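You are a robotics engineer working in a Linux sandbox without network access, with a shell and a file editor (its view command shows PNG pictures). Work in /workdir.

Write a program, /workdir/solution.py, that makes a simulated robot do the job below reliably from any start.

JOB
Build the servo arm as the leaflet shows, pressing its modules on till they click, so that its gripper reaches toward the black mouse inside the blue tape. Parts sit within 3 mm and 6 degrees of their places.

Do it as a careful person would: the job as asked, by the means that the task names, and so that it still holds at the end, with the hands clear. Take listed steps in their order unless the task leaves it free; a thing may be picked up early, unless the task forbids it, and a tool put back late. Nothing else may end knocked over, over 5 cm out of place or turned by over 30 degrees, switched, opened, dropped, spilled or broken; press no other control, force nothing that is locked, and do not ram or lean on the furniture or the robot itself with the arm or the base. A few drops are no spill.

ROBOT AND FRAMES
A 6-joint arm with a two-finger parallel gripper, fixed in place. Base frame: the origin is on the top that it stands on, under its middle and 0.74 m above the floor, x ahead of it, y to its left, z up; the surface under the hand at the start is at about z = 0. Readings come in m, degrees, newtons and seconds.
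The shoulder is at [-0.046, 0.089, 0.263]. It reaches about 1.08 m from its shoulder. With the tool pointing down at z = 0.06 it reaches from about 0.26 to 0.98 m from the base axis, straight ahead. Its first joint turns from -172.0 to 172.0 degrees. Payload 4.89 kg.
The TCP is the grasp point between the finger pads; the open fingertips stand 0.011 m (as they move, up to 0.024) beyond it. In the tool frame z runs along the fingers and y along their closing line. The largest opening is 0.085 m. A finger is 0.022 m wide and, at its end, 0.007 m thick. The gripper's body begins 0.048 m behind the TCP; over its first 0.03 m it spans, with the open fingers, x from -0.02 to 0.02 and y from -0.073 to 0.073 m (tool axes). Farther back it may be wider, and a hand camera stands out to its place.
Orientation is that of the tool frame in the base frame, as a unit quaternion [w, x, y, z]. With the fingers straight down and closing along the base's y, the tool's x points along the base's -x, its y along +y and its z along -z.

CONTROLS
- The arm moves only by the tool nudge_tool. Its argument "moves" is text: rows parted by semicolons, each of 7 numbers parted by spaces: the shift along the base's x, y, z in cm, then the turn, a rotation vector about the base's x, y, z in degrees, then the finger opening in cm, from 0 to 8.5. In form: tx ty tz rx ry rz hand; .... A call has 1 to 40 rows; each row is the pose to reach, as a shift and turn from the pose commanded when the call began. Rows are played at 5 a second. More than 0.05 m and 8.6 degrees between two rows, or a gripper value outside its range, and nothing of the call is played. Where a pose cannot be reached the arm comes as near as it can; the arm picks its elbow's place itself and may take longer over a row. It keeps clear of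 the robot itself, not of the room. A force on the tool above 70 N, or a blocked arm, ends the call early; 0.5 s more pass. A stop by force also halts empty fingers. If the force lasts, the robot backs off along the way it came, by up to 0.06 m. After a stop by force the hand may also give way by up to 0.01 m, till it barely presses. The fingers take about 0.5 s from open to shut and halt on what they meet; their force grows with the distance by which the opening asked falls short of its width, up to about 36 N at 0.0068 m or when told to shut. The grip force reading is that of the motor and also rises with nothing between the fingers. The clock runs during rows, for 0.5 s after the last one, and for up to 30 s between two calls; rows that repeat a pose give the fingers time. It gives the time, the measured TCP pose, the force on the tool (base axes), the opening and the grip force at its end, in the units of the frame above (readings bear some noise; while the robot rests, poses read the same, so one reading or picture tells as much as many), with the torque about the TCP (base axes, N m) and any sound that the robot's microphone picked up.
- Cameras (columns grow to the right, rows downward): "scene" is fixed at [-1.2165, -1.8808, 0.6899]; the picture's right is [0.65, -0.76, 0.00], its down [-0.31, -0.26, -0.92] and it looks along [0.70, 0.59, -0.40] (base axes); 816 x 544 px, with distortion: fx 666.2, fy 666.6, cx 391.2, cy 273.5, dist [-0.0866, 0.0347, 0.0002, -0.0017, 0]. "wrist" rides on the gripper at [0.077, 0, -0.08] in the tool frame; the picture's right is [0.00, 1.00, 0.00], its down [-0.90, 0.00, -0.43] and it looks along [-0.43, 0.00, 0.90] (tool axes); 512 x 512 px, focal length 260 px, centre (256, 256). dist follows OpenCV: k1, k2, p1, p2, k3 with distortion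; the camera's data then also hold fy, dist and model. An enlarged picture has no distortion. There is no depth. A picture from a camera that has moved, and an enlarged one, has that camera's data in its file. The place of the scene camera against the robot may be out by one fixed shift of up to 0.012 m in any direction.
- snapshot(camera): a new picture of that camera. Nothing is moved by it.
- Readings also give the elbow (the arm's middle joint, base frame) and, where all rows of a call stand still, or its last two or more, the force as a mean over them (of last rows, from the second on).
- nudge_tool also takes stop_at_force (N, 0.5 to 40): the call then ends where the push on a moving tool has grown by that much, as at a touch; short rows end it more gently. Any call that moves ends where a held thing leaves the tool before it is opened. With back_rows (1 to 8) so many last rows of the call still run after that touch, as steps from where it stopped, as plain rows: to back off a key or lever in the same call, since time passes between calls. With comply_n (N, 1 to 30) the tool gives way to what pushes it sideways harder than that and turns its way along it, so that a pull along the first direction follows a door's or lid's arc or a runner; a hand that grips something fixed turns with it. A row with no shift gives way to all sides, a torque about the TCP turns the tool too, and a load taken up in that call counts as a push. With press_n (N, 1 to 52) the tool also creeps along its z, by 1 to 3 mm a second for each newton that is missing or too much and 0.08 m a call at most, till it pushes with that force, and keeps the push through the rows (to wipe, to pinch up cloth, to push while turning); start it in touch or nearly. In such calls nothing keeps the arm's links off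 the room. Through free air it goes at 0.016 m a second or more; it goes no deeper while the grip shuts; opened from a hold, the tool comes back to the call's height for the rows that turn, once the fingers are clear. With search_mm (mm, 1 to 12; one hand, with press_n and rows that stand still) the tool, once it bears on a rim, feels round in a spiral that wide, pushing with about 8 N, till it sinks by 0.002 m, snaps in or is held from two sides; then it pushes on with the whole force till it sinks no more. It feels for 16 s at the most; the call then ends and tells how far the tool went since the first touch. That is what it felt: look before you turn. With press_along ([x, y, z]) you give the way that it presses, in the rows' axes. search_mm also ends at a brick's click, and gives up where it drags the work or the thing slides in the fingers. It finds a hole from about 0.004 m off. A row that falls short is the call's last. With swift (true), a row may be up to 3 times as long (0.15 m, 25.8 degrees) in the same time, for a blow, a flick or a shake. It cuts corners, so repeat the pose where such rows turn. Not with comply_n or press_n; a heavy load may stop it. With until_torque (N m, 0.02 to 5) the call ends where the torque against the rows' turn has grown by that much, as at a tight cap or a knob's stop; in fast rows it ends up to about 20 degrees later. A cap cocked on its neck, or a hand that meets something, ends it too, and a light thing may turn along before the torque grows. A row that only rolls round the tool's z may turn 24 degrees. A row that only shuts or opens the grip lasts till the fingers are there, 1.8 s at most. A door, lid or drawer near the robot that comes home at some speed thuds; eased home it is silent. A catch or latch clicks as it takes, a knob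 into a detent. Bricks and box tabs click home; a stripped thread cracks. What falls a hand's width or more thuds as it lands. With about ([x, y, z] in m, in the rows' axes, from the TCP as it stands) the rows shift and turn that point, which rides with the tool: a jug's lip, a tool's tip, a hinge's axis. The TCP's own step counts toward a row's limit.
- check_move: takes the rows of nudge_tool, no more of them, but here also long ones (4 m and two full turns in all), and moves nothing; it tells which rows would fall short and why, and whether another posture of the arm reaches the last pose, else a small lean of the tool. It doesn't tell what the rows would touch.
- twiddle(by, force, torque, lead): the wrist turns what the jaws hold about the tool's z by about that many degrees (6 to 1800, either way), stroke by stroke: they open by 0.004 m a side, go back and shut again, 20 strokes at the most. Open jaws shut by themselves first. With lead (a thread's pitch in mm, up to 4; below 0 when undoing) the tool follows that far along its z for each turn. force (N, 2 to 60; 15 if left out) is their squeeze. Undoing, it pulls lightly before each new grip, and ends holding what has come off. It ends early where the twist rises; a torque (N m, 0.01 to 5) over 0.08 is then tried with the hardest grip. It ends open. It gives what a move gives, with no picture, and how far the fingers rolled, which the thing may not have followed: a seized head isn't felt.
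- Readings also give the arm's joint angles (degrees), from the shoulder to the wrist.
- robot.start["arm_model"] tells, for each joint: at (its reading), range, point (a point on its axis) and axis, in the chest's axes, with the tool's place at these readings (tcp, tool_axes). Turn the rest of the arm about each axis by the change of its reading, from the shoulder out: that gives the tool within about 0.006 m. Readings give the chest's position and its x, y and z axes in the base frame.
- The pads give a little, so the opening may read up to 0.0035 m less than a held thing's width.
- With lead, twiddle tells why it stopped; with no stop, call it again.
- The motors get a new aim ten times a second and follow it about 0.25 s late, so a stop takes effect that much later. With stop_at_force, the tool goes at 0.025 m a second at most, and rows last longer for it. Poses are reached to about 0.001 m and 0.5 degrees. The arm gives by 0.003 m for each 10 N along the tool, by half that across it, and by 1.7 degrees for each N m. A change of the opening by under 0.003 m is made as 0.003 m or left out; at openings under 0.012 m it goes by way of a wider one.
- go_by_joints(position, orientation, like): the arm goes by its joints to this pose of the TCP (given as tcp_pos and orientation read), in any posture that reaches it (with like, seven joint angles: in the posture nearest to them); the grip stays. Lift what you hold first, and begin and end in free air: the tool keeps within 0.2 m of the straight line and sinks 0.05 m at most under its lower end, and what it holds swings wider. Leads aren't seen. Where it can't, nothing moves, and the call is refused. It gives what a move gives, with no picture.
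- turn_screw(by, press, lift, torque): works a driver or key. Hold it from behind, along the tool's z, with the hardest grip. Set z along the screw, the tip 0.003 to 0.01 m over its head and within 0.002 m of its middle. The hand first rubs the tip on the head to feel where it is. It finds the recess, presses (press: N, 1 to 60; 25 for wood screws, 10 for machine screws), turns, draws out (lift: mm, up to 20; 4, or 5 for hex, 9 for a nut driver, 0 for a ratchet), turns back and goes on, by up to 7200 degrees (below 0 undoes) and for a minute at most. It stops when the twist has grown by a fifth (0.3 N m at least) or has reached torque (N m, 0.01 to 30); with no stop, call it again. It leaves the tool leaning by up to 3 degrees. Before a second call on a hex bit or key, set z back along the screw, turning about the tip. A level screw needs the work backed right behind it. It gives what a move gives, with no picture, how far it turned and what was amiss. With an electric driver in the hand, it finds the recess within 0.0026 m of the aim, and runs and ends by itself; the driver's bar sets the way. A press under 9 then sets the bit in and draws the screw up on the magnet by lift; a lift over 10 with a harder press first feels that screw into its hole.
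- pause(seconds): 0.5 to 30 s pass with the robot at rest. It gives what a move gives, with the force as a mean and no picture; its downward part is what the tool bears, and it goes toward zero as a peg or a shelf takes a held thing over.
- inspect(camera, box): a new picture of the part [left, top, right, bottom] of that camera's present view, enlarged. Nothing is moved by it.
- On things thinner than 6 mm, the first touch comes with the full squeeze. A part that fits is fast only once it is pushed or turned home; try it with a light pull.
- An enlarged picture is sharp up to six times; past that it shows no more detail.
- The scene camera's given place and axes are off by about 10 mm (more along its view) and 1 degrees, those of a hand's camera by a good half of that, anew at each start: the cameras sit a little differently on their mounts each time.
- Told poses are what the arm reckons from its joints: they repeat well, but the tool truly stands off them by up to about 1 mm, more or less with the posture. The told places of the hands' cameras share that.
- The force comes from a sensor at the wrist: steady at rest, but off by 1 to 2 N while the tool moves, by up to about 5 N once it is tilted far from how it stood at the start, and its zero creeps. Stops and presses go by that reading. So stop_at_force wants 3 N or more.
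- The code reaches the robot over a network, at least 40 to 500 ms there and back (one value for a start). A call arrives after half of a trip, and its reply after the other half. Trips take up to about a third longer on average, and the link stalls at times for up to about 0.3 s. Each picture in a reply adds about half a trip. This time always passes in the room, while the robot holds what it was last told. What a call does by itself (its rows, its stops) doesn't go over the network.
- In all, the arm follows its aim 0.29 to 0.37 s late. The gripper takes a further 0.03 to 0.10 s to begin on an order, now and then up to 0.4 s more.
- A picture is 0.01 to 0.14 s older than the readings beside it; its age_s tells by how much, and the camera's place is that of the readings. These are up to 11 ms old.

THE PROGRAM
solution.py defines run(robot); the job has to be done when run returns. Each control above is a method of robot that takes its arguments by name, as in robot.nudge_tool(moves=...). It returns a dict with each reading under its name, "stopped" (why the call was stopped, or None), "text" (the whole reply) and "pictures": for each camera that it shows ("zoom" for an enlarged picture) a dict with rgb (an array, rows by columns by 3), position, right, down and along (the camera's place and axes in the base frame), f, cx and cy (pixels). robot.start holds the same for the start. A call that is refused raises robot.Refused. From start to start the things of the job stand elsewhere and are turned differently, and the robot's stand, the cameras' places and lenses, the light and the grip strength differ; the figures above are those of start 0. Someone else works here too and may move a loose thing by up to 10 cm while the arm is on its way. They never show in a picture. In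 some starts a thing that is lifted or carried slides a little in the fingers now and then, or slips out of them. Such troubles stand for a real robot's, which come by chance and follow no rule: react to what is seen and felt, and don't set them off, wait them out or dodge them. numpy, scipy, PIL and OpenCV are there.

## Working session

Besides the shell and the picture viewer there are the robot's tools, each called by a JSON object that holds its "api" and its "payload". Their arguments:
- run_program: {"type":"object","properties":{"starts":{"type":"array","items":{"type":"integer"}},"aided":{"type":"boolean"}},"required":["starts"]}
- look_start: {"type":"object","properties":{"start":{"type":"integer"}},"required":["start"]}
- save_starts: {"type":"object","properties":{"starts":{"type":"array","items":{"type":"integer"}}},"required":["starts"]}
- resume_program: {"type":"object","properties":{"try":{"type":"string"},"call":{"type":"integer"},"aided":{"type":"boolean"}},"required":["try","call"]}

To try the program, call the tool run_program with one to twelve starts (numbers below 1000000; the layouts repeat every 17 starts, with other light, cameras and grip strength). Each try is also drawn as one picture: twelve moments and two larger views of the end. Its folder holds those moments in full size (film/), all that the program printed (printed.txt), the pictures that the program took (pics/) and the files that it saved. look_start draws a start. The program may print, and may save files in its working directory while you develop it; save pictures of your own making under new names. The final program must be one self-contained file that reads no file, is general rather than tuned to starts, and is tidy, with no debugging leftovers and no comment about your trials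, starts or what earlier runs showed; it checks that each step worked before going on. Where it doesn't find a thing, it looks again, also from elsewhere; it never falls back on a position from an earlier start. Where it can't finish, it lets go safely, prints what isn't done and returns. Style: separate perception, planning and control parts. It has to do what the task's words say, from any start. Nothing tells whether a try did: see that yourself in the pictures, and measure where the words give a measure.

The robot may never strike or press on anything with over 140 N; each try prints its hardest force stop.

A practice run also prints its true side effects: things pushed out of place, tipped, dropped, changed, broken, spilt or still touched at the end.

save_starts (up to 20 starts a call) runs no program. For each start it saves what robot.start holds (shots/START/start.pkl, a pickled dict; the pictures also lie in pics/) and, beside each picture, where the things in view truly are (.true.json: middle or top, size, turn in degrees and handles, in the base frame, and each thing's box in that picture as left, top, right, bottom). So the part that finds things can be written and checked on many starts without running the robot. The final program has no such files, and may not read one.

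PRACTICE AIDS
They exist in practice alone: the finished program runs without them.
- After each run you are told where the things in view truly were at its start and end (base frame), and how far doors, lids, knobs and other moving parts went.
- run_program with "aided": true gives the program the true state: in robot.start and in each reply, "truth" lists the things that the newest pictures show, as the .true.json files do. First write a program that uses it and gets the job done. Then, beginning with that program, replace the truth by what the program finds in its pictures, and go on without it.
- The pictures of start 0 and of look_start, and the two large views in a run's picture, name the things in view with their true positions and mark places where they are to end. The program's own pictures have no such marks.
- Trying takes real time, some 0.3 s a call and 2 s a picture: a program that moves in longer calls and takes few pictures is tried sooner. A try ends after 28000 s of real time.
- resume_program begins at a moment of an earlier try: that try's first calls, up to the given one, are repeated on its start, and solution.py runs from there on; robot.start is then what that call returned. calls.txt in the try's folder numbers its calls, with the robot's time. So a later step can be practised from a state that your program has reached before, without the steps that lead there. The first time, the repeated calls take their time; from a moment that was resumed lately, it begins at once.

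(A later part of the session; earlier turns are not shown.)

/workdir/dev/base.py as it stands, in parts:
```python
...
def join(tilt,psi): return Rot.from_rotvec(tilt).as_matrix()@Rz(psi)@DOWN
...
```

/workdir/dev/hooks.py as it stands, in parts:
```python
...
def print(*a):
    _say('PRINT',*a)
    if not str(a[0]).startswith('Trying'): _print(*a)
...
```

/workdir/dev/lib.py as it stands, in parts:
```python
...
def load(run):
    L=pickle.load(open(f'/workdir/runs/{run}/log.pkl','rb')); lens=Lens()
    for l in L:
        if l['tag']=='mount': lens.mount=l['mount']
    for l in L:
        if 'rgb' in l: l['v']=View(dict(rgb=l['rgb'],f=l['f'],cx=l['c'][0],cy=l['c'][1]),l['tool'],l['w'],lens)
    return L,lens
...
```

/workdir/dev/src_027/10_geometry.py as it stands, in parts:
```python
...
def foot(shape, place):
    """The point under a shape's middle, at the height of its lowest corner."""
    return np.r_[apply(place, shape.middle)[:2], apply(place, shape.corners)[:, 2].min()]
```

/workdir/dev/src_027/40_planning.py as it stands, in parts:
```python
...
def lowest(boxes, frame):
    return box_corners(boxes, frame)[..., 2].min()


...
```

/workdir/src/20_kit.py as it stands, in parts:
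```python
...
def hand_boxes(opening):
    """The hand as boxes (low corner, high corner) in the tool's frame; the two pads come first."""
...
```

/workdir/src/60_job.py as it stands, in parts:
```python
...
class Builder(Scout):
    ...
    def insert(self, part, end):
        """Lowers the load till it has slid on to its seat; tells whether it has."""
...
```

```bash
cd /workdir && cat src/30_edges.py
```

```text
# ======================================================================================
# Perception
# ======================================================================================

# How the materials look, as red, green and blue over those of the table.
COLOURS = {
    'table': (1, 1, 1), 'black': (0.26, 0.26, 0.26), 'gloss': (0.2, 0.2, 0.2), 'wheel': (0.36, 0.36, 0.37),
    'white': (1.35, 1.32, 1.26), 'metal': (1, 1, 1), 'steel': (0.72, 0.72, 0.72), 'shaded steel': (0.52, 0.52, 0.52),
    'blue': (0.45, 0.58, 1.05), 'red': (1.1, 0.36, 0.32), 'yellow': (0.7, 0.54, 0.22), 'green': (0.42, 0.66, 0.52),
    'wood': (1.25, 1.0, 0.65), 'tape': (0.4, 0.7, 1.1), 'tan': (0.62, 0.57, 0.45), 'paper': (1.2, 1.15, 1.1),
    'socket': (0.42, 0.42, 0.42),
}
FICKLE = ('metal', 'steel', 'shaded steel', 'yellow', 'socket')     # these look much lighter or darker with the light


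def blurred(image, sigma):
    return cv2.GaussianBlur(image, (0, 0), sigma)


class Lens:
    """What is learnt of the wrist camera: where it truly sits on the tool, and how it shows the table."""

    def __init__(self):
        self.mount = TOLD_MOUNT.copy()
        self.table = np.full(3, 128.0)


class View:
    """One picture of the wrist camera, with the tool's pose and opening at that moment."""

    def __init__(self, picture, tool, opening, lens):
        self.rgb = picture['rgb']
        self.focal = picture['f']
        self.centre = np.array([picture['cx'], picture['cy']]) - 0.5
        self.size = np.array(self.rgb.shape[1::-1])
        self.tool, self.opening, self.lens = tool, opening, lens

    @property
    def frame(self):
        return self.tool @ self.lens.mount

    def smooth(self):
        return blurred(self.rgb.astype(np.float32), 0.8)

    def free_of_hand(self):
        """One where the hand does not hide the picture."""
        coarse = np.stack(np.meshgrid(*(np.arange(4.0, side, 8) for side in self.size)), -1)
        free = np.isinf(self.behind_hand(coarse.reshape(-1, 2), grow=3.0)).reshape(coarse.shape[:2])
        return cv2.resize(cv2.erode(free.astype(np.float32), np.ones((3, 3))), tuple(self.size))

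    def pixels(self, points):
        seen = apply(inverse(self.frame), points)
        return seen[..., :2] / np.maximum(seen[..., 2:], 1.0) * self.focal + self.centre

    def rays(self, pixels):
        """Rays through pixels, scaled to advance by one along the camera's axis."""
        return np.c_[(pixels - self.centre) / self.focal, np.ones(len(pixels))] @ self.frame[:3, :3].T

    def holds(self, pixels, margin=0):
        return ((pixels > margin) & (pixels < self.size - 1 - margin)).all(-1)

    def sample(self, image, pixels):
        grid = pixels.astype(np.float32)
        return cv2.remap(image, grid[..., 0], grid[..., 1], cv2.INTER_LINEAR, borderMode=cv2.BORDER_REPLICATE)

    def behind_hand(self, pixels, grow=1.0):
        """How far along each pixel's ray the hand begins; infinite where it is not in the way."""
        rays = self.rays(pixels) @ self.tool[:3, :3]
        rays[np.abs(rays) < 1e-9] = 1e-9
        boxes = hand_boxes(self.opening)[:7] + np.array([-grow, grow])[:, None]
        reach = (boxes[:, :, None] - self.lens.mount[:3, 3]) / rays
        enter, leave = reach.min(1).max(2), reach.max(1).min(2)
        return np.where((enter < leave) & (enter > 0), enter, np.inf).min(0)


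@dataclass
class Outline:
    """Points on the edges that a shape should show in a view."""
    points: np.ndarray      # in the base frame
    pixels: np.ndarray
    normals: np.ndarray     # across the edge, in the picture
    change: np.ndarray      # the way the colour changes along the normal; zero if unknown
    scale: float            # pixels per mm
    length: float           # mm of edge per point


def outline(view, shape, place, others=(), spacing=5.0):
    """The visible edges between unlike materials. Others are (shape, pose) that may stand in the way."""
    eye = apply(inverse(place), view.frame[:3, 3])
    scale = view.focal / np.linalg.norm(eye - shape.middle)
    ends, owner, crease = [], [], []
    for number, solid in enumerate(shape.solids):
        facing = (solid.planes[:, :3] @ eye + solid.planes[:, 3] > 0)[solid.sides]
        square = (solid.planes[solid.sides[:, 0], :3] * solid.planes[solid.sides[:, 1], :3]).sum(1) < 0.1
        inner = facing.all(1) & square & (solid.material == 'white')
        used = inner | (facing[:, 0] != facing[:, 1])
        ends.append(solid.edges[used])
        owner.append(np.full(used.sum(), number))
        crease.append(inner[used])
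    ends, owner, crease = np.concatenate(ends), np.concatenate(owner), np.concatenate(crease)
    drawn = view.pixels(apply(place, ends))
    counts = np.minimum(np.linalg.norm(drawn[:, 1] - drawn[:, 0], axis=1) / spacing + 0.7, 200).astype(int)
    edge = np.repeat(np.arange(len(ends)), counts)
    share = (np.arange(len(edge)) - (np.cumsum(counts) - counts)[edge] + 0.5) / counts[edge]
    points = apply(place, ends[edge, 0] + share[:, None] * (ends[edge, 1] - ends[edge, 0]))
    pixels = view.pixels(points)
    inside = view.holds(pixels, 5)
    edge, points, pixels = edge[inside], points[inside], pixels[inside]
    normals = unit(drawn[edge, 1] - drawn[edge, 0])[:, ::-1] * [-1, 1]

    rays = view.rays(np.concatenate([pixels, pixels - 1.2 * normals, pixels + 1.2 * normals]))
    depth, hit = (a.reshape(3, -1) for a in shape.cast(eye, rays @ place[:3, :3]))
    distance = apply(inverse(view.frame), points)[:, 2]
    names = np.array([solid.material for solid in shape.solids] + ['table'])
    before, after = names[hit[1]], names[hit[2]]
    visible = (depth[0] > distance - 0.4) & ((hit[1] == owner[edge]) | (hit[2] == owner[edge]))
    hand = view.behind_hand(pixels)
    visible &= (hand > distance) & (np.isinf(hand) | (hit[1:] >= 0).all(0))
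    for other, there in others:
        start = apply(inverse(there), view.frame[:3, 3])
        far, which = (a.reshape(3, -1) for a in other.cast(start, rays @ there[:3, :3]))
        visible &= far[0] > distance - 1.0
        behind = np.array([solid.material for solid in other.solids] + ['table'])[which]
        before = np.where(far[1] < depth[1], behind[1], before)
        after = np.where(far[2] < depth[2], behind[2], after)
        depth = np.minimum(depth, far)
    change = np.array([np.subtract(COLOURS[b], COLOURS[a]) for a, b in zip(before, after)]).reshape(-1, 3)
    dark = np.isin([before, after], ('black', 'gloss'))
    known = (np.linalg.norm(change, axis=1) > 0.5) & (dark.any(0) | ~np.isin([before, after], FICKLE).any(0))
    keep = visible & (((before != after) & ~dark.all(0)) | crease[edge])
    return Outline(points[keep], pixels[keep], normals[keep], (unit(change) * known[:, None])[keep],
                   scale, spacing / scale)


def find_edges(view, lines, reach):
    """For each point of an outline: how many pixels off the picture's edge lies, and its contrast."""
    reach = max(3, int(reach * lines.scale))
    steps = np.arange(-reach - 2.0, reach + 3.0)
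    across = lines.pixels[:, None] + steps[None, :, None] * lines.normals[:, None]
    along = (lines.normals[:, ::-1] * [1, -1])[:, None]
    profile = np.mean([view.sample(view.smooth, across + side * along) for side in (-1.5, 0, 1.5)], axis=0)
    slope = (profile[:, 2:] - profile[:, :-2]) / 2
    as_expected = (slope * lines.change[:, None]).sum(2)
    slope = np.where(lines.change.any(1)[:, None], as_expected, np.linalg.norm(slope, axis=2))
    left, mid, right = slope[:, :-2], slope[:, 1:-1], slope[:, 2:]
    steps = steps[2:-2]
    peaks = (mid >= left) & (mid > right)
    merit = peaks * np.sqrt(np.maximum(mid, 0)) * np.exp(-0.7 * (steps / reach) ** 2)
    best = (np.arange(len(merit)), merit.argmax(1))
    fine = 0.5 * (left - right)[best] / np.minimum((left - 2 * mid + right)[best], -1e-6)
    return steps[best[1]] + np.clip(fine, -1, 1), np.where(merit[best] > 0, mid[best], 0)


def edge_equations(view, lines, reach):
    """Misses in mm, their weights, and the way each point has to move to shrink its miss."""
    if not len(lines.points):
        return np.zeros(0), np.zeros(0), np.zeros((0, 3))
    offset, contrast = find_edges(view, lines, reach)
    seen = apply(inverse(view.frame), lines.points)
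    way = np.c_[lines.normals, -(lines.normals * seen[:, :2]).sum(1) / seen[:, 2]]
    weight = np.clip((contrast - 1.5) / 6, 0, 1) * lines.length / 10 / 0.15 ** 2
    return offset * seen[:, 2] / view.focal, weight, way @ view.frame[:3, :3].T


def motion_columns(points, way, about):
    """How the misses answer to a shift along, and a turn about, the axes of a frame."""
    return np.c_[way @ about[:3, :3], np.radians(np.cross(points - about[:3, 3], way) @ about[:3, :3])]


def robust_step(matrix, miss, weight, sigmas, so_far, reach):
    """Least squares step that pays little heed to outliers and keeps near the first guess."""
    prior = np.asarray(sigmas, float) ** -2
    step = np.zeros(len(prior))
    for tolerance in np.geomspace(reach, max(reach / 4, 0.25), 6):
        trust = weight / (1 + ((miss - matrix @ step) / tolerance) ** 2) ** 2
        step = np.linalg.solve(matrix.T @ (matrix * trust[:, None]) + np.diag(prior),
                               matrix.T @ (trust * miss) - prior * so_far)
    return step


@dataclass
class Sighting:
    """A fitted pose, and for each view the share of the outline that the picture bears out."""
    place: np.ndarray
    support: np.ndarray


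ON_TABLE = (20, 20, 0.25, 0.05, 0.05, 20)
ANYHOW = (10, 10, 10, 15, 15, 15)
POSE_NOISE = 0.25


def fit_pose(shape, place, views, sigmas=ON_TABLE, reaches=(4, 2.5, 1.5, 1, 0.8), others=(), axes=None):
    """Moves a shape till its edges meet those in the views.

    The sigmas say how freely it may shift along and turn about the given axes (else the base's).
    """
    sigmas = np.r_[sigmas, np.full(3 * len(views), POSE_NOISE if len(views) > 1 else 1e-3)]
    total = np.zeros(len(sigmas))
    for reach in reaches:
        about = pose(apply(place, shape.middle), np.eye(3) if axes is None else axes)
        rows, misses, weights = [], [], []
        for k, view in enumerate(views):
            own = slice(6 + 3 * k, 9 + 3 * k)
            lines = outline(view, shape, shifted(place, total[own]), others)
            miss, weight, way = edge_equations(view, lines, reach)
            block = np.zeros((len(miss), len(sigmas)))
            block[:, :6], block[:, own] = motion_columns(lines.points, way, about), way
            rows.append(block), misses.append(miss), weights.append(weight)
        step = robust_step(np.concatenate(rows), np.concatenate(misses), np.concatenate(weights), sigmas, total, reach)
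        total += step
        place = about @ small_pose(step[:6]) @ inverse(about) @ place
    return Sighting(place, np.array([support(view, shape, shifted(place, total[6 + 3 * k:9 + 3 * k]), others)
                                     for k, view in enumerate(views)]))


def support(view, shape, place, others=()):
    """The share of a shape's outline that a view bears out; not a number if little of it shows."""
    lines = outline(view, shape, place, others)
    if len(lines.points) < 12:
        return np.nan
    offset, contrast = find_edges(view, lines, 1.5)
    return float(np.mean((np.abs(offset) < max(0.6 * lines.scale, 0.9)) & (contrast > 2.0)))


def calibrate(lens, views, board):
    """Finds the camera's place on the tool and the board's pose from views of the board."""
    sigmas = np.r_[30, 30, 3, 0.1, 0.1, 10, 10, 10, 10, 1, 1, 1, np.full(3 * len(views), POSE_NOISE)]
    total = np.zeros(len(sigmas))
    for reach in (7, 5, 4, 3, 2, 1.5, 1, 1):
        rows, misses, weights = [], [], []
        for k, view in enumerate(views):
            own = slice(12 + 3 * k, 15 + 3 * k)
            lines = outline(view, BOARD, shifted(board, total[own]), spacing=7)
            miss, weight, way = edge_equations(view, lines, reach)
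            block = np.zeros((len(miss), len(sigmas)))
            block[:, :6] = motion_columns(lines.points, way, board)
            block[:, 6:12], block[:, own] = -motion_columns(lines.points, way, view.frame), way
            rows.append(block), misses.append(miss), weights.append(weight * 0.2)
        step = robust_step(np.concatenate(rows), np.concatenate(misses), np.concatenate(weights), sigmas, total, reach)
        total += step
        board = board @ small_pose(step[:6])
        lens.mount = lens.mount @ small_pose(step[6:12])
    return Sighting(board, np.array([support(view, BOARD, shifted(board, total[12 + 3 * k:15 + 3 * k]))
                                     for k, view in enumerate(views)]))


def guess_mount(lens, views, boards):
    """Roughly places the camera so that the board's poses, found view by view, come to agree."""
    middles = np.array([board[:3, 3] for board in boards])
    rows = [np.c_[view.frame[:3, :3], -np.eye(3)] for view in views]
    matrix = np.r_[np.concatenate(rows), np.diag([0.05, 0.05, 0.05, 0, 0, 1])]
    wanted = np.r_[-middles.ravel(), np.zeros(6)]
    answer = np.linalg.lstsq(matrix, wanted, rcond=None)[0]
    lens.mount = lens.mount @ pose(answer[:3])
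    return pose(answer[3:], yaw=yaw_of(np.sum(boards, axis=0)))
```

```bash
cd /workdir && cat src/35_search.py
```

```text
FAINT_EDGE, CLEAR_EDGE = 0.018, 0.07


def ramp(values, zero, one):
    return np.clip((values - zero) / (one - zero), 0, 1)


def table_colour(views):
    """The commonest grey in some views."""
    colours = np.concatenate([view.smooth[::4, ::4].reshape(-1, 3) for view in views])
    light = colours.mean(1)
    grey = (np.ptp(colours, axis=1) < 0.25 * light) & (light > 0.45 * np.percentile(light, 90))
    return np.median(colours[grey], axis=0)


@dataclass
class Grid:
    """Square cells on a plane: the frame of its first cell, the cells' size, and their numbers in x and y."""
    frame: np.ndarray
    cell: float
    size: tuple

    @classmethod
    def about(cls, frame, half, cell):
        counts = np.ceil(np.broadcast_to(half, 2) / cell).astype(int)
        return cls(frame @ pose((*(-counts * cell), 0)), cell, tuple(2 * counts + 1))

    def points(self, columns, rows):
        return apply(self.frame, np.stack([columns * self.cell, rows * self.cell, np.zeros(np.shape(rows))], -1))

    def all_points(self):
        return self.points(*np.meshgrid(*map(np.arange, self.size)))

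    def cells(self, points, eye=None):
        """Where points fall on the grid: straight down, or along the rays from an eye."""
        local = apply(inverse(self.frame), points)
        if eye is not None:
            eye = apply(inverse(self.frame), eye)
            local = eye + (local - eye) * eye[2] / np.maximum(eye[2] - local[..., 2:], 5.0)
        return local[..., :2] / self.cell

    def raised(self, height):
        return Grid(self.frame @ pose((0, 0, height)), self.cell, self.size)

    def gather(self, view, image):
        """A view's image laid on the grid."""
        camera = np.array([[view.focal, 0, view.centre[0]], [0, view.focal, view.centre[1]], [0, 0, 1]])
        matrix = camera @ (inverse(view.frame) @ self.frame)[:3, [0, 1, 3]] * [self.cell, self.cell, 1]
        flat = cv2.warpPerspective(image, matrix, self.size, flags=cv2.INTER_LINEAR | cv2.WARP_INVERSE_MAP)
        depth = matrix[2, 0] * np.arange(self.size[0]) + matrix[2, 1] * np.arange(self.size[1])[:, None] + matrix[2, 2]
        flat[depth < 20] = 0
        return flat


def tints(ratios):
    """Darkness and two axes of hue, from colours over the table's; all are zero on the table."""
    red, green, blue = cv2.split(ratios)
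    light = np.maximum(np.maximum(red, green), blue)
    warm, verdant = (red - blue) / (light + 0.15), (1.15 * green - 0.58 * (red + blue)) / (light + 0.15)
    strength = cv2.magnitude(warm, verdant)
    gain = ramp(strength, 0.1, 0.35) / (strength + 1e-6)
    return [ramp(light, 0.56, 0.34), warm * gain, verdant * gain]


def edge_channels(ratios):
    """The edges' strength times the cosine and sine of twice their direction."""
    roots = np.sqrt(ratios)
    along_x, along_y = (cv2.Sobel(roots, cv2.CV_32F, *way, scale=0.125) for way in ((1, 0), (0, 1)))
    xx, yy, xy = (cv2.transform(a * b, np.full((1, 3), 1 / 3))
                  for a, b in ((along_x, along_x), (along_y, along_y), (along_x, along_y)))
    gain = 1.3 * ramp(np.sqrt(xx + yy), FAINT_EDGE, CLEAR_EDGE) / (xx + yy + 1e-9)
    return [blurred(channel * gain, 0.9) for channel in (xx - yy, 2 * xy)]


def features(ratios):
    return np.array(tints(ratios) + edge_channels(ratios))


def features_on(grid, view):
    """A view's features on a grid, and where they hold."""
    blur = 0.4 * grid.cell * view.focal / np.linalg.norm(view.frame[:3, 3] - grid.points(*np.divide(grid.size, 2)))
    ratios = grid.gather(view, blurred(view.smooth, max(blur, 0.3)) / view.lens.table.astype(np.float32))
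    valid = cv2.erode((grid.gather(view, view.free_of_hand) > 0.9).astype(np.float32), np.ones((5, 5)))
    return features(ratios) * valid, valid


def paint(sheets, grid, eye):
    """Draws lists of (shape, pose) on a grid as an eye sees them, one below the other: colours and cover."""
    width, height = grid.size
    canvas = np.zeros((len(sheets), 2 * height, 2 * width, 4), np.uint8)
    canvas[..., :3] = 128
    for sheet, things in zip(canvas, sheets):
        for shape, place in things:
            cuts = np.cumsum([len(solid.points) for solid in shape.solids])
            outlines = np.split((grid.cells(apply(place, shape.points), eye) * 32 + 8).astype(np.int32), cuts)
            for number in shape.back_to_front(apply(inverse(place), eye)):
                material = shape.solids[number].material
                colour = [128.0 * value for value in COLOURS[material]] + [40 if material == 'metal' else 128]
                cv2.fillConvexPoly(sheet, cv2.convexHull(outlines[number]), colour, shift=4)
    strip = cv2.resize(canvas.reshape(-1, 2 * width, 4), None, fx=0.5, fy=0.5, interpolation=cv2.INTER_AREA)
    strip = strip.astype(np.float32) / 128
    return blurred(strip[..., :3], 0.5), strip[..., 3]


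def templates(shape, places, grid, eye):
    """For a shape in each place: the features it should show, the cells' weights (with a rim), and its cover."""
    colours, cover = paint([[(shape, place)] for place in places], grid, eye)
    weight = np.where((cover > 0.3) & (cover < 0.33), cover, cv2.dilate(np.sign(cover), np.ones((5, 5))))
    sheets = (len(places), -1, grid.size[0])
    return features(colours).reshape(5, *sheets), weight.reshape(sheets), cover.reshape(sheets)


def backdrop(seen, things, grid, eye):
    """The tints that some known things should show, and how the features seen differ from theirs."""
    colours, cover = paint([sorted(things, key=lambda thing: apply(thing[1], thing[0].middle)[2])], grid, eye)
    expected = features(colours)
    alike = np.min([np.linalg.norm(seen[:3] - np.roll(expected[:3], way, (1, 2)), axis=0)
                    for way in itertools.product((-1, 0, 1), repeat=2)], axis=0) < 0.5
    covered = cv2.dilate(cover, np.ones((3, 3))) > 0
    edged = cv2.dilate(cv2.magnitude(*expected[3:]), np.ones((3, 3))) > 0.3
    return expected[:3], np.concatenate([(seen - expected)[:3] * ~(alike & covered), seen[3:] * ~edged])


def match(views, shape, attitudes, spot, reach, others=(), cell=2.0):
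    """Tries a shape in each attitude all round a spot: the best (likeness, pose) for each attitude.

    The likeness compares what the shape would change in the known scene with what is seen to differ from it.
    """
    plane = pose(np.add(spot, (0, 0, 10)))
    places = [shifted(attitude, spot) for attitude in attitudes]
    corners = np.concatenate([apply(place, shape.corners) for place in places])
    steps = int(reach / cell)
    sums = np.zeros((2, len(places), 2 * steps + 1, 2 * steps + 1), np.float32)
    for view in views:
        eye = view.frame[:3, 3]
        extent = Grid(plane, cell, (1, 1)).cells(corners, eye).clip(-150, 150)
        low, high = np.floor(extent.min(0)) - 4, np.ceil(extent.max(0)) + 5
        small = Grid(plane @ pose((*low * cell, 0)), cell, tuple((high - low).astype(int)))
        large = Grid(small.frame @ pose((-steps * cell, -steps * cell, 0)), cell,
                     tuple(fft.next_fast_len(int(side) + 2 * steps, real=True) for side in small.size))
        seen, valid = features_on(large, view)
        behind, seen = backdrop(seen, others, large, eye) if others else (0 * seen[:3], seen)
        behind, seen = behind * valid, seen * valid
        image = fft.rfft2(np.array([*seen, -(seen[:3] * behind).sum(0), (behind ** 2).sum(0), (seen ** 2).sum(0),
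                                    0.3 + 0.7 * valid, *(-2 * behind)]))[:, None]
        for first in range(0, len(places), 24):
            wanted, weight, cover = templates(shape, places[first:first + 24], small, eye)
            pattern = fft.rfft2(np.array([*(wanted * weight), cover, weight, (wanted ** 2).sum(0) * weight]),
                                valid.shape).conj()
            shared = (image[:6] * pattern[:6]).sum(0)
            total = (image[6:9] * pattern[5:]).sum(0) + (image[9:] * pattern[:3]).sum(0)
            sums[:, first:first + 24] += fft.irfft2([shared, total], valid.shape)[..., :2 * steps + 1, :2 * steps + 1]
    found = []
    for scores, place in zip(2 * sums[0] / np.maximum(sums[1], 1), places):
        row, column = np.unravel_index(scores.argmax(), scores.shape)
        found.append((float(scores[row, column]), shifted(place, ((column - steps) * cell, (row - steps) * cell, 0))))
    return found


def all_yaws(rest, period=360.0, step=15.0):
    return [pose(yaw=yaw) @ rest for yaw in np.arange(0, period, step)]


def read_words(shape, period, place, views):
    """Turns a standing shape so that its words read best: (how well they do, pose)."""
    grid = Grid.about(pose((0, 0, shape.high[2])), shape.high[:2] - 1, 0.4)
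    sheet = np.zeros(grid.size[::-1], np.float32)
    for text, xs, ys in shape.words:
        ink = np.zeros((120, 60 * len(text)), np.uint8)
        cv2.putText(ink, text, (10, 80), cv2.FONT_HERSHEY_SIMPLEX, 2, 255, 7)
        left, top, width, height = cv2.boundingRect(ink)
        (x0, y0), (x1, y1) = np.round(grid.cells(np.c_[xs, ys, (0, 0)])).astype(int)
        sheet[y0:y1, x0:x1] = cv2.resize(ink[top:top + height, left:left + width][::-1], (x1 - x0, y1 - y0),
                                         interpolation=cv2.INTER_AREA)
    sheet = blurred(sheet, 2.0)[8:-8, 8:-8]
    options = []
    for turned in (place @ pose(yaw=spin) for spin in np.arange(0, 360, period)):
        top = replace(grid, frame=turned @ grid.frame)
        flat = [top.gather(view, view.smooth[..., 0])[2:-2, 2:-2] for view in views]
        fits = [cv2.matchTemplate(blurred(image - blurred(image, 12), 1.2), sheet, cv2.TM_CCOEFF_NORMED)
                for image in flat]
        options.append((np.abs(fits).max((1, 2)).mean(), turned))
    return max(options, key=score)


def judge(shape, period, found, views, others):
    """The merit of a sighting, and its pose, turned so that the shape's words read best."""
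    spot = foot(shape, found.place)
    alike = match(views, shape, [shifted(found.place, -spot)], spot, 0, others, 1.5)[0][0]
    merit = 0.6 * alike + 0.4 * np.nan_to_num(found.support, nan=0.3).mean()
    facing = [view for view in views if unit(view.frame[:3, 3] - spot) @ found.place[:3, 2] > 0.4]
    if shape.words and facing:
        legible, turned = read_words(shape, period, found.place, facing)
        return merit + legible - 0.6, turned
    return merit, found.place


def polish(shape, period, place, views, others=(), reach=8.0):
    """Fits a shape near a pose, keeping its height and tilt: (merit, pose). With no reach, edges alone lead it."""
    if not views:
        return 0.0, place
    all_round = period < 90 and abs(place[2, 2]) > 0.999
    turns, sigmas = ((0,), ON_TABLE[:5] + (0.001,)) if all_round else (np.arange(-9, 10, 3), ON_TABLE)
    if reach:
        spot = foot(shape, place)
        attitudes = [pose(yaw=yaw) @ shifted(place, -spot) for yaw in turns]
        place = max(match(views, shape, attitudes, spot, reach, others), key=score)[1]
    return judge(shape, period, fit_pose(shape, place, views, sigmas, (3.5, 2.5, 1.5, 1, 0.8), others), views, others)


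def examine(part, place, views, others):
    """Fits a part near where it is thought to be, also turned end for end: (merit, pose)."""
    merit, fitted = max((polish(part.shape, part.period, place, views, others, reach) for reach in (0, 14)), key=score)
    if part.period > 180 or place[2, 2] < 0.9:
        spot = foot(part.shape, fitted)
        other = polish(part.shape, part.period, pose(spot, yaw=180) @ shifted(fitted, -spot), views, others)
        if other[0] > merit + 0.02:
            return other
    return merit, fitted


def find_board(view, spot):
    """The board's rough pose from one wide view, or None."""
    likeness, place = max(match([view], BOARD, all_yaws(rests(BOARD)[0], step=7.5), spot, 480, cell=5.0), key=score)
    return fit_board(place, view).place if likeness > 0.6 else None


def fit_board(place, view):
    return fit_pose(BOARD, place, [view], (20, 20, 20, 0.1, 0.1, 5), (18, 14, 10, 7, 5, 3, 2))


def fit_mate(assembly, board, point, view, others):
    """Fits the board's pose to the pieces on it that lie near a point, given in its frame."""
    near = [solid for solid in assembly.solids if solid.gap(np.array([point]))[0] < 55]
    far = [solid for solid in assembly.solids if solid not in near]
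    others = others + [(Shape(*far), board)] if far else others
    return fit_pose(Shape(*near), board, [view], (1, 1, 0.15, 0.02, 0.02, 0.1), (2, 1.5, 1, 0.8), others)


def fit_spin(shape, place, view, others):
    """By how much a shape is turned about its own z axis from a pose; zero if the view does not tell."""
    found = fit_pose(shape, place, [view], (1, 1, 0.3, 0.02, 0.02, 6), (2.5, 2, 1.5, 1, 0.8), others, place[:3, :3])
    return yaw_of(inverse(place) @ found.place) if found.support[0] > 0.6 else 0.0


def refit_board(assembly, board, views):
    """Finds the board with all that is built on it near its last pose."""
    attitudes = [pose(yaw=yaw_of(board) + yaw) for yaw in np.arange(-30, 31, 3)]
    rough = max(match(views, assembly, attitudes, board[:3, 3], 140, cell=4.0), key=score)[1]
    return fit_pose(assembly, rough, views, (20, 20, 0.1, 0.01, 0.01, 5), (8, 5, 3, 2, 1.5, 1, 0.8))


def fit_hold(shape, hold, view, others, wide=False):
    """Fits a held part: it can slide and turn only in the plane of the pads."""
    sigmas, reaches = ((8, 0.15, 8, 0.1, 12, 0.15), (7, 5, 3, 2, 1.5, 1, 0.8)) if wide else \
        ((0.4, 0.15, 3, 0.1, 4, 0.15), (2, 1.5, 1, 0.8))
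    found = fit_pose(shape, view.tool @ hold, [view], sigmas, reaches, others, view.tool[:3, :3])
    return Sighting(inverse(view.tool) @ found.place, np.nan_to_num(found.support))


def slide_in_hand(shape, before, view, others):
    """How a held part has moved in the tool's frame since an earlier sighting; None if the view does not tell."""
    best = fit_hold(shape, before.place, view, others)
    if best.support < 0.85 * before.support:
        centre = pose(apply(before.place, shape.middle))
        starts = [centre @ small_pose((x, 0, z, 0, tilt, 0)) @ inverse(centre) @ before.place
                  for x, z, tilt in itertools.product((0, -6, 6), (0, 7), (0, -10, 10))]
        fits = [fit_hold(shape, start, view, others, wide=True) for start in starts]
        best = max([best] + fits, key=lambda fit: fit.support[0])
    if best.support < 0.6 * before.support:
        return None
    drawn = [view.pixels(apply(view.tool @ fit.place, shape.corners)) for fit in (before, best)]
    moved = np.linalg.norm(drawn[1] - drawn[0], axis=1).mean() * np.linalg.norm(view.lens.mount[:3, 3]) / view.focal
    return best.place @ inverse(before.place) if moved > 0.45 else np.eye(4)
```

```bash
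cd /workdir && cat src/37_survey.py; cat > dev/t30.py <<'E'
import sys,glob,pickle,collections
sys.path.insert(0,'/workdir')
import numpy as np
src=''.join(open(f).read() for f in sorted(glob.glob('/workdir/src/[1-6]*.py')))
exec(src)
np.set_printoptions(suppress=True,precision=1,linewidth=200)
zs=collections.defaultdict(list); tips=collections.defaultdict(list); tables=[]
for f in sorted(glob.glob('/workdir/runs/0[23]*/log.pkl')):
    try: L=pickle.load(open(f,'rb'))
    except Exception as e: continue
    for e in L:
        if e['tag']=='scene':
            tables.append(e['state']['table'])
            for n,p in e['state']['loose'].items(): zs[n].append(foot(PARTS[n].shape,p)[2])
        if e['tag']=='grip':
            tips[e['name']].append((lowest(hand_boxes(e['w'])[:2],e['tool']),f[14:-8],e['call']))
print('table',np.percentile(tables,[0,10,50,90,100]),len(tables))
for n in PARTS:
    print(n,'survey z',np.percentile(zs[n],[0,10,50,90,100]),'tips',np.percentile([t[0] for t in tips[n]],[0,10,50,90,100]),len(tips[n]),[(round(a,1),b,c) for a,b,c in sorted(tips[n])[:2]])
E
python dev/t30.py
```

```text
LEAST_MERIT = 0.55


def bare_table(view):
    """For each pixel: whether it shows bare table, and whether it shows anything but the hand."""
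    shrink = min(1.0, 290 / view.focal)
    ratios = cv2.resize(view.smooth, None, fx=shrink, fy=shrink, interpolation=cv2.INTER_AREA) / view.lens.table
    found = features(ratios.astype(np.float32))
    busy = ((found[:3] ** 2).sum(0) > 0.2) | ((found[3:] ** 2).sum(0) > 0.1)
    busy = cv2.morphologyEx(busy.astype(np.float32), cv2.MORPH_CLOSE, np.ones((7, 7)))
    return np.dstack([(1 - cv2.resize(busy, tuple(view.size))) * view.free_of_hand, view.free_of_hand])


class Relief:
    """How high things may stand on each cell of the table: up to where the views see bare table past them."""

    LEVELS = np.arange(4.0, 280, 8)

    def __init__(self, grid, views):
        self.grid = grid
        masks = [bare_table(view) for view in views]
        standing = np.ones(grid.size[::-1], bool)
        self.height = np.zeros(standing.shape)
        self.hint = np.zeros(standing.shape, bool)
        for level in self.LEVELS:
            bare, seen = cv2.split(sum(grid.raised(level).gather(view, mask) for view, mask in zip(views, masks)))
            standing &= (seen > 0.5) & (bare < np.maximum(0.3 * seen, 0.5))
            self.height[standing] = level + 4
            if level < 120:
                self.hint |= standing | ((seen > 2.5) & (bare < (0.45 if level < 20 else 0.25) * seen))
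            if level == self.LEVELS[0]:
                self.bare = (seen > 0.5) & ~standing
        solid = cv2.morphologyEx(self.bare.astype(np.uint8), cv2.MORPH_OPEN, np.ones((9, 9)))
        labels, count = ndimage.label(solid)
        largest = labels == 1 + np.argmax(ndimage.sum(solid, labels, range(1, count + 1))) if count else solid
        self.table = np.zeros(standing.shape, np.uint8)
        if largest.any():
            cv2.fillConvexPoly(self.table, cv2.convexHull(cv2.findNonZero(largest.astype(np.uint8))), 1)

    def under(self, things, margin):
        """The cells under some things, or within a margin of them."""
        mask = np.zeros(self.table.shape, np.uint8)
        for shape, place in things:
            for solid in shape.solids:
                corners = np.round(self.grid.cells(apply(place, solid.points)) * 16).astype(np.int32)
                cv2.fillConvexPoly(mask, cv2.convexHull(corners), 1, shift=4)
        return ndimage.distance_transform_edt(1 - mask) * self.grid.cell <= margin if mask.any() else mask > 0

    def spots(self, things, spacing=24.0):
        """Points that cover what stands free on the table and is none of the given things."""
        hint = (self.hint & (self.table > 0) & ~self.under(things, 8.0)).astype(np.uint8)
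        hint = cv2.morphologyEx(hint, cv2.MORPH_CLOSE, np.ones((4, 4)))
        depth = ndimage.distance_transform_edt(hint) * self.grid.cell
        near_bare = ndimage.distance_transform_edt(~self.bare) * self.grid.cell < 30
        merit = np.where(near_bare & (depth > 5), blurred(depth, 1.5), 0)
        found = []
        while merit.any():
            row, column = np.unravel_index(merit.argmax(), merit.shape)
            found.append(self.grid.points(column, row))
            covered = max(spacing, depth[row, column] + 6) / self.grid.cell
            cv2.circle(merit, (int(column), int(row)), int(covered), 0, -1)
        return found

    def clutter(self, things):
        """Points on the surface of all that is none of the given things. Wide patches are taken to be flat."""
        unknown = ((self.height > 0) & (self.table > 0) & ~self.under(things, 12.0)).astype(np.uint8)
        labels, _ = ndimage.label(cv2.morphologyEx(unknown, cv2.MORPH_OPEN, np.ones((4, 4))))
        wide = np.bincount(labels.ravel())[labels] * self.grid.cell ** 2 > 70 ** 2
        filled = self.LEVELS[:, None, None] < np.minimum(self.height, np.where(wide, 40, 120)) * (labels > 0)
        level, row, column = np.nonzero(filled & ~ndimage.binary_erosion(filled, border_value=1))
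        return self.grid.points(column, row) + np.outer(self.LEVELS[level] + 4, Z)


def best_views(views, spot, count, margin=30.0):
    """The views that look down on a spot most steeply and show a margin round it."""
    ring = np.add(spot, [margin * heading(a) + (0, 0, 20) for a in range(0, 360, 90)])
    options = []
    for view in views:
        pixels, sight = view.pixels(ring), view.frame[:3, 3] - spot
        shown = np.mean(view.sample(view.free_of_hand, pixels[None]).ravel() * view.holds(pixels))
        options.append((unit(sight)[2] + shown - 0.12 * np.linalg.norm(sight) / view.focal, shown, view))
    return [view for _, shown, view in sorted(options, key=score, reverse=True)[:count] if shown > 0.7]


def could_be(shape, seen):
    """Whether some features hold the hues and the darkness that a shape needs."""
    materials = {solid.material for solid in shape.solids if solid.material != 'black' or solid is shape.solids[0]}
    dark, warm, verdant = seen[:3]
    amounts = {'blue': warm < -0.5, 'red': (warm > 0.4) & (verdant < -0.15), 'green': verdant > 0.25,
               'wood': warm > 0.5, 'gloss': dark > 0.5, 'black': dark > 0.3}
    return all(amounts[material].sum() >= 4 for material in materials & amounts.keys())


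def recognise(kinds, spots, views, known):
    """Finds standing things at some spots. The kinds map names to (shape, period); gives the poses by name."""
    guesses = {name: [] for name in kinds}
    for spot in spots:
        chosen = best_views(views, spot, 2)
        for name, (shape, period) in kinds.items():
            if chosen and could_be(shape, features_on(Grid.about(pose(spot), shape.radius + 20, 2.0), chosen[0])[0]):
                attitudes = all_yaws(rests(shape)[0], period, 15 if shape.radius < 70 else 10)
                guesses[name].append(max(match(chosen, shape, attitudes, spot, max(20, shape.radius / 2)), key=score))
    polished = [(*polish(shape, period, place, best_views(views, foot(shape, place), 4), known), name)
                for name, (shape, period) in kinds.items() for place in best_guesses(guesses[name], period, 3)]
    found = {}
    for merit, place, name in sorted(polished, key=score, reverse=True):
        taken = [(kinds[other][0], there) for other, there in found.items()] + known
        if merit > LEAST_MERIT and name not in found and not overlaps(kinds[name][0], place, taken):
            found[name] = place
    return found


def best_guesses(guesses, period, count, least=0.3):
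    """The best few distinct poses out of some (likeness, pose)."""
    spins, chosen = np.array([turn((0, 0, angle)) for angle in np.arange(0, 360, period)]), []
    for likeness, place in sorted(guesses, key=score, reverse=True):
        if likeness < least or len(chosen) == count:
            break
        steps = [inverse(other) @ place for other in chosen]
        if all(np.linalg.norm(step[:3, 3]) > 8 or (spins * step[:3, :3]).sum((1, 2)).max() < 2.8 for step in steps):
            chosen.append(place)
    return chosen


def resting_attitudes(part):
    step = 15 if part.shape.radius < 70 else 10
    return [attitude for rest in rests(part.shape, part.period)
            for attitude in all_yaws(rest, part.period if abs(rest[2, 2]) > 0.999 else 360, step)]


def seek(part, views, floors, others):
    """Where a part may lie on some floors, given as (middle, reach): a few (merit, pose) far apart, the best first."""
    shape, polished, found = part.shape, [], []
    guesses = [guess for middle, reach in floors
               for guess in match(views, shape, resting_attitudes(part), middle, reach, others, 2.5)]
    for place in best_guesses(guesses, part.period, 40, 0.15):
        spot = foot(shape, place)
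        crowd = sum(np.linalg.norm(foot(shape, other) - spot) < 30 for _, other in polished)
        if crowd < 5 and len(polished) < 12 and not overlaps(shape, place, others, 10.0):
            polished.append(polish(shape, part.period, place, best_views(views, spot, 4), others))
    for merit, place in sorted(polished, key=score, reverse=True):
        if merit > 0.25 and all(np.linalg.norm(foot(shape, other) - foot(shape, place)) > 35 for _, other in found):
            found.append((merit, place))
    return found[:3]


def fit_anyhow(part, guess, views, others):
    """Fits a part whose middle lies about as guessed, but which may be turned in any way: (merit, pose)."""
    shape, period, middle = part.shape, part.period, apply(guess, part.shape.middle)

    def tried(places, reach):
        spot = middle - (0, 0, 10)
        return match(views, shape, [shifted(place, -spot) for place in places], spot, reach, others, 2.5)

    def about_middle(place, step):
        centre = pose(apply(place, shape.middle))
        return centre @ step @ inverse(centre) @ place

    lays = [laid(shape, up)[:3, :3] for up in unlike(directions(200), period, 24)]
    turned = [turn((0, 0, yaw)) @ lay for lay in lays for yaw in range(0, 360, 20)]
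    guesses = tried([guess] + [pose(middle - axes @ shape.middle, axes) for axes in turned], 20)
    for angle, rise in ((14, 8), (7, 4)):
        steps = [small_pose((0, 0, z * rise, *np.multiply(way, angle)))
                 for *way, z in itertools.product((-1, 0, 1), repeat=4)]
        leading = best_guesses(guesses, period, 6, -1)
        guesses = tried([about_middle(place, step) for place in leading for step in steps], 8)
    fits = [fit_pose(shape, place, views, ANYHOW, (4, 3, 2.5, 2, 1.5, 1, 0.8), others)
            for place in best_guesses(guesses, period, 6, -1)]
    return max((judge(shape, period, found, views, others) for found in fits), key=score)


def study(part, guess, views, levels, others):
    """Fits a part that lies about as guessed, resting on one of some levels or else anyhow: (merit, pose)."""
    shape, period, middle = part.shape, part.period, apply(guess, part.shape.middle)
    guesses = [found for level in levels
               for found in match(views, shape, resting_attitudes(part), np.r_[middle[:2], level], 30, others)]
    leading = best_guesses(guesses, period, 6, -1)
    best = max((polish(shape, period, place, views, others) for place in leading), key=score)
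    for rise, enough in ((0, 0.85), (15, 0.68), (-15, 0.62), (30, 0.62)):
        if best[0] > enough:
            break
        merit, place = fit_anyhow(part, shifted(guess, (0, 0, rise)), views, others)
        shift = np.linalg.norm(apply(place, shape.middle) - apply(best[1], shape.middle))
        if merit > best[0] + 0.03 and (shift > 1.5 or angle_between(place[2, :3], best[1][2, :3]) > 4):
            best = merit, place
    return best


def overlaps(shape, place, things, depth=2.0):
    """Whether a shape reaches into one of some things by more than a depth."""
    own, middle = apply(place, surface(shape)), apply(place, shape.middle)
    return any(other.gap(apply(inverse(there), own)).min() < -depth for other, there in things
               if np.linalg.norm(apply(there, other.middle) - middle) < other.radius + shape.radius - depth)


def print_pattern(view):
    """For each pixel: how much lighter or darker it is than those round it, and whether it is free of the hand."""
    grey = np.log(view.smooth.mean(2) + 10)
    pattern = np.tanh(5 * (blurred(grey, view.focal / 220) - blurred(grey, view.focal / 50)))
    return np.dstack([pattern * view.free_of_hand, view.free_of_hand])


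def find_leaflets(views, board):
    """Finds the sloping sheets behind the board: the planes on which their print looks alike from all views."""
    low, ridge = LEAFLET.low[1], LEAFLET.points[LEAFLET.points[:, 2].argmax()]
    slope = np.degrees(np.arctan2(ridge[2], ridge[1] - low))
    prints = [print_pattern(view) for view in views]
    cell, width = 5.0, int((LEAFLET.high[0] - LEAFLET.low[0]) / 5.0)
    tries = []
    for yaw, foot in itertools.product(np.arange(-8, 9, 2), np.arange(120, 380, 5)):
        base = board @ pose((0, foot, 0), yaw=yaw)
        grid = Grid(base @ pose((-1000, 0, 0), turn((slope, 0, 0))), cell, (340, 36))
        flat = np.array([grid.gather(view, image) for view, image in zip(views, prints)])
        count = flat[..., 1].sum(0)
        agreed = (flat[..., 0].sum(0) ** 2 - (flat[..., 0] ** 2).sum(0)) / (count * (count - 1) + 4)
        evidence = (np.sqrt(np.maximum(agreed.mean(0), 0)) - 0.19) * ramp(count.mean(0), 1, 6)
        profile = np.convolve(evidence, np.ones(width) / width, 'same')
        for column in np.flatnonzero(profile == ndimage.maximum_filter(profile, width)):
            tries.append((profile[column], base @ pose((column * cell - 1000, -low, 0))))
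    found = []
    for merit, place in sorted(tries, key=score, reverse=True):
        if merit > 0.025 and all(abs((inverse(other) @ place)[0, 3]) > 0.9 * width * cell for other in found):
            near = sorted(views, key=lambda view: np.linalg.norm((view.frame - place)[:2, 3]))[:12]
            sigmas = (0.01, 4, 0.2, 0.05, 0.05, 1.5)
            place = fit_pose(LEAFLET, place, near, sigmas, (8, 5, 3), axes=place[:3, :3]).place
            slid = [place @ pose((shift, 0, 0)) for shift in np.arange(-30, 31, 2.0)]
            merits = [np.nanmean([support(view, LEAFLET, there) for view in near] + [0]) for there in slid]
            found.append(slid[np.argmax(merits)])
    return found
table [-0.4 -0.2  0.5  0.8  1.3] 36
battery survey z [-0.6 -0.1  0.4  1.   1.3] tips [12.  12.4 13.3 14.  31.4] 43 [(np.float64(12.0), '025_start21', 85), (np.float64(12.0), '025_start19', 137)]
mouse survey z [-0.7 -0.5  0.1  0.5  1.1] tips [ 3.1  4.   4.7 16.  22.4] 49 [(np.float64(3.1), '026_start23', 177), (np.float64(3.5), '039_start5000', 106)]
stop button survey z [-0.4 -0.3  0.4  0.8  1.3] tips [ 2.3  2.9  3.5  6.9 21.9] 53 [(np.float64(2.3), '039_start5000', 122), (np.float64(2.3), '022_start6', 121)]
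controller survey z [-0.5 -0.   0.5  1.1  1.2] tips [ 2.2  2.7  3.3  6.3 19.4] 48 [(np.float64(2.2), '025_start19', 235), (np.float64(2.3), '025_start21', 207)]
base servo survey z [-0.6 -0.1  0.4  0.9  1.4] tips [ 4.9 14.8 26.8 29.6 43.2] 49 [(np.float64(4.9), '025_start23', 406), (np.float64(5.9), '022_start7', 166)]
turntable survey z [-1.3 -0.7 -0.1  0.4  1.1] tips [1.3 1.5 2.6 4.7 6.2] 55 [(np.float64(1.3), '022_start4', 220), (np.float64(1.4), '024_start12', 209)]
shoulder servo survey z [-0.6 -0.3  0.3  0.8  1.2] tips [ 4.9  7.  26.3 27.1 27.8] 54 [(np.float64(4.9), '021_start1', 211), (np.float64(5.2), '026_start28', 488)]
upper arm link survey z [-0.7 -0.4  0.3  0.7  1.2] tips [ 4.4 23.2 43.1 43.6 44.2] 44 [(np.float64(4.4), '025_start23', 675), (np.float64(6.9), '023_start15', 258)]
elbow servo survey z [-0.7 -0.2  0.3  0.6  1.4] tips [  4.4   7.4  26.1  27.1 200.8] 65 [(np.float64(4.4), '023_start12', 309), (np.float64(4.9), '024_start12', 276)]
forearm survey z [-0.8 -0.3  0.3  0.7  1.3] tips [ 1.8  2.5  3.2  7.3 17.4] 52 [(np.float64(1.8), '023_start16', 379), (np.float64(2.1), '022_start4', 378)]
counterweight survey z [-0.6 -0.2  0.3  0.8  1.2] tips [ 1.7  2.2  3.1  5.2 16.3] 56 [(np.float64(1.7), '021_start1', 339), (np.float64(1.9), '022_start4', 402)]
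wrist servo survey z [-0.8 -0.4  0.1  0.7  0.8] tips [ 7.6 18.7 45.  45.7 46. ] 45 [(np.float64(7.6), '024_start10', 262), (np.float64(10.9), '022_start8', 277)]
gripper survey z [-0.7 -0.2  0.5  0.9  1. ] tips [  4.9  44.6 103.6 104.3 104.7] 46 [(np.float64(4.9), '026_start25', 689), (np.float64(5.0), '025_start17', 1415)]
camera survey z [-0.3 -0.   0.4  1.   1.3] tips [ 4.2  5.3  6.3  7.1 49.8] 41 [(np.float64(4.2), '023_start9', 330), (np.float64(4.7), '022_start4', 285)]
```

```bash
cd /workdir && for r in 038_start5000 039_start5000; do echo $r; for f in $(ls runs/$r/pics/*zoom.json | sed -n 22,50p); do python - "$f" <<'E'
import json,sys
d=json.load(open(sys.argv[1])); print(sys.argv[1][-14:-10],d['position'],[round(x,2) for x in d['along']],round(d['f']))
E
done; done
```

```text
038_start5000
/101 [0.2171, -0.3512, 0.171] [0.4, -0.17, -0.9] 1033
/106 [0.2181, -0.3529, 0.1107] [0.4, -0.16, -0.9] 854
/111 [0.4916, -0.4267, 0.1716] [0.31, 0.3, -0.9] 822
/118 [0.499, -0.4191, 0.1926] [0.26, 0.26, -0.93] 1049
/121 [0.6211, -0.1514, 0.161] [0.25, -0.35, -0.9] 628
/125 [0.547, -0.1797, 0.3266] [0.09, -0.48, -0.87] 455
/128 [0.6212, -0.3335, 0.3236] [-0.1, -0.06, -0.99] 443
/131 [0.7005, -0.1061, 0.3303] [-0.3, -0.64, -0.71] 416
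/135 [0.6959, -0.2164, 0.1618] [0.25, -0.35, -0.9] 628
/139 [0.6954, -0.2153, 0.1027] [0.25, -0.35, -0.9] 553
/144 [0.4974, -0.2062, 0.1512] [0.3, -0.3, -0.9] 499
/149 [0.4967, -0.2058, 0.1769] [0.3, -0.31, -0.9] 634
/153 [0.5162, -0.1857, 0.1635] [0.21, 0.37, -0.9] 1306
/157 [0.5149, -0.1855, 0.1034] [0.22, 0.37, -0.9] 1234
/162 [0.4359, -0.3709, 0.1657] [0.3, 0.31, -0.9] 833
/180 [0.3269, -0.0822, 0.1584] [0.26, 0.34, -0.9] 838
/184 [0.3267, -0.0829, 0.0982] [0.26, 0.34, -0.9] 690
/189 [0.6598, -0.3773, 0.1602] [-0.3, -0.31, -0.9] 690
/209 [0.9725, -0.4502, 0.1896] [-0.17, 0.08, -0.98] 994
/213 [0.9855, -0.4561, 0.1333] [-0.16, 0.08, -0.98] 843
/217 [0.8725, -0.3858, 0.1591] [-0.18, 0.01, -0.98] 843
/222 [0.8574, -0.3847, 0.1915] [-0.18, -0.0, -0.98] 1002
/225 [0.826, -0.3082, 0.1878] [-0.01, -0.43, -0.9] 1139
/229 [0.8252, -0.3084, 0.1282] [-0.0, -0.43, -0.9] 888
/234 [0.601, -0.3094, 0.2005] [0.3, -0.3, -0.9] 683
/252 [0.726, -0.764, 0.1767] [-0.14, 0.12, -0.98] 965
/257 [0.7366, -0.7747, 0.1195] [-0.13, 0.12, -0.98] 822
/261 [0.661, -0.6741, 0.1464] [-0.13, 0.13, -0.98] 761
/265 [0.6502, -0.6632, 0.1776] [-0.13, 0.13, -0.98] 965
039_start5000
/100 [0.2176, -0.3519, 0.174] [0.4, -0.17, -0.9] 1049
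/105 [0.2175, -0.3524, 0.1137] [0.4, -0.16, -0.9] 876
/110 [0.492, -0.427, 0.1746] [0.3, 0.3, -0.9] 828
/117 [0.4965, -0.4216, 0.1931] [0.28, 0.28, -0.92] 1057
/120 [0.6218, -0.1515, 0.1645] [0.25, -0.35, -0.91] 637
/125 [0.6202, -0.1502, 0.1038] [0.25, -0.36, -0.9] 562
/129 [0.4968, -0.2065, 0.1531] [0.3, -0.3, -0.9] 505
/135 [0.4964, -0.2057, 0.178] [0.31, -0.31, -0.9] 640
/139 [0.5156, -0.1847, 0.1662] [0.22, 0.37, -0.9] 1306
/143 [0.5156, -0.186, 0.1057] [0.21, 0.38, -0.9] 1257
/148 [0.435, -0.3711, 0.1677] [0.31, 0.3, -0.9] 849
/164 [0.326, -0.0825, 0.1611] [0.26, 0.34, -0.9] 854
/168 [0.327, -0.0828, 0.1015] [0.26, 0.34, -0.9] 701
/173 [0.6588, -0.379, 0.1628] [-0.3, -0.31, -0.9] 701
/192 [0.9717, -0.4487, 0.1932] [-0.17, 0.07, -0.98] 1017
/196 [0.9851, -0.4563, 0.1361] [-0.16, 0.08, -0.98] 865
/200 [0.872, -0.3845, 0.1619] [-0.18, -0.01, -0.98] 865
/205 [0.8565, -0.3844, 0.1939] [-0.18, -0.01, -0.98] 1017
/208 [0.824, -0.3089, 0.1903] [0.0, -0.43, -0.9] 1158
/212 [0.8241, -0.3086, 0.1306] [0.0, -0.43, -0.9] 912
/217 [0.6006, -0.3097, 0.2035] [0.3, -0.3, -0.9] 698
/229 [0.613, -0.6674, 0.1393] [0.49, -0.42, -0.76] 987
/233 [0.6265, -0.6749, 0.0824] [0.48, -0.44, -0.76] 838
/238 [0.5538, -0.5701, 0.1087] [0.46, -0.46, -0.76] 793
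/242 [0.5428, -0.5594, 0.1398] [0.46, -0.46, -0.76] 980
/245 [0.5514, -0.6603, 0.1614] [0.41, 0.11, -0.9] 958
/250 [0.5505, -0.6602, 0.1013] [0.42, 0.11, -0.9] 807
/254 [0.6221, -0.438, 0.1997] [0.22, 0.37, -0.9] 683
/273 [0.8057, -0.5745, 0.1865] [-0.03, 0.18, -0.98] 1101
```

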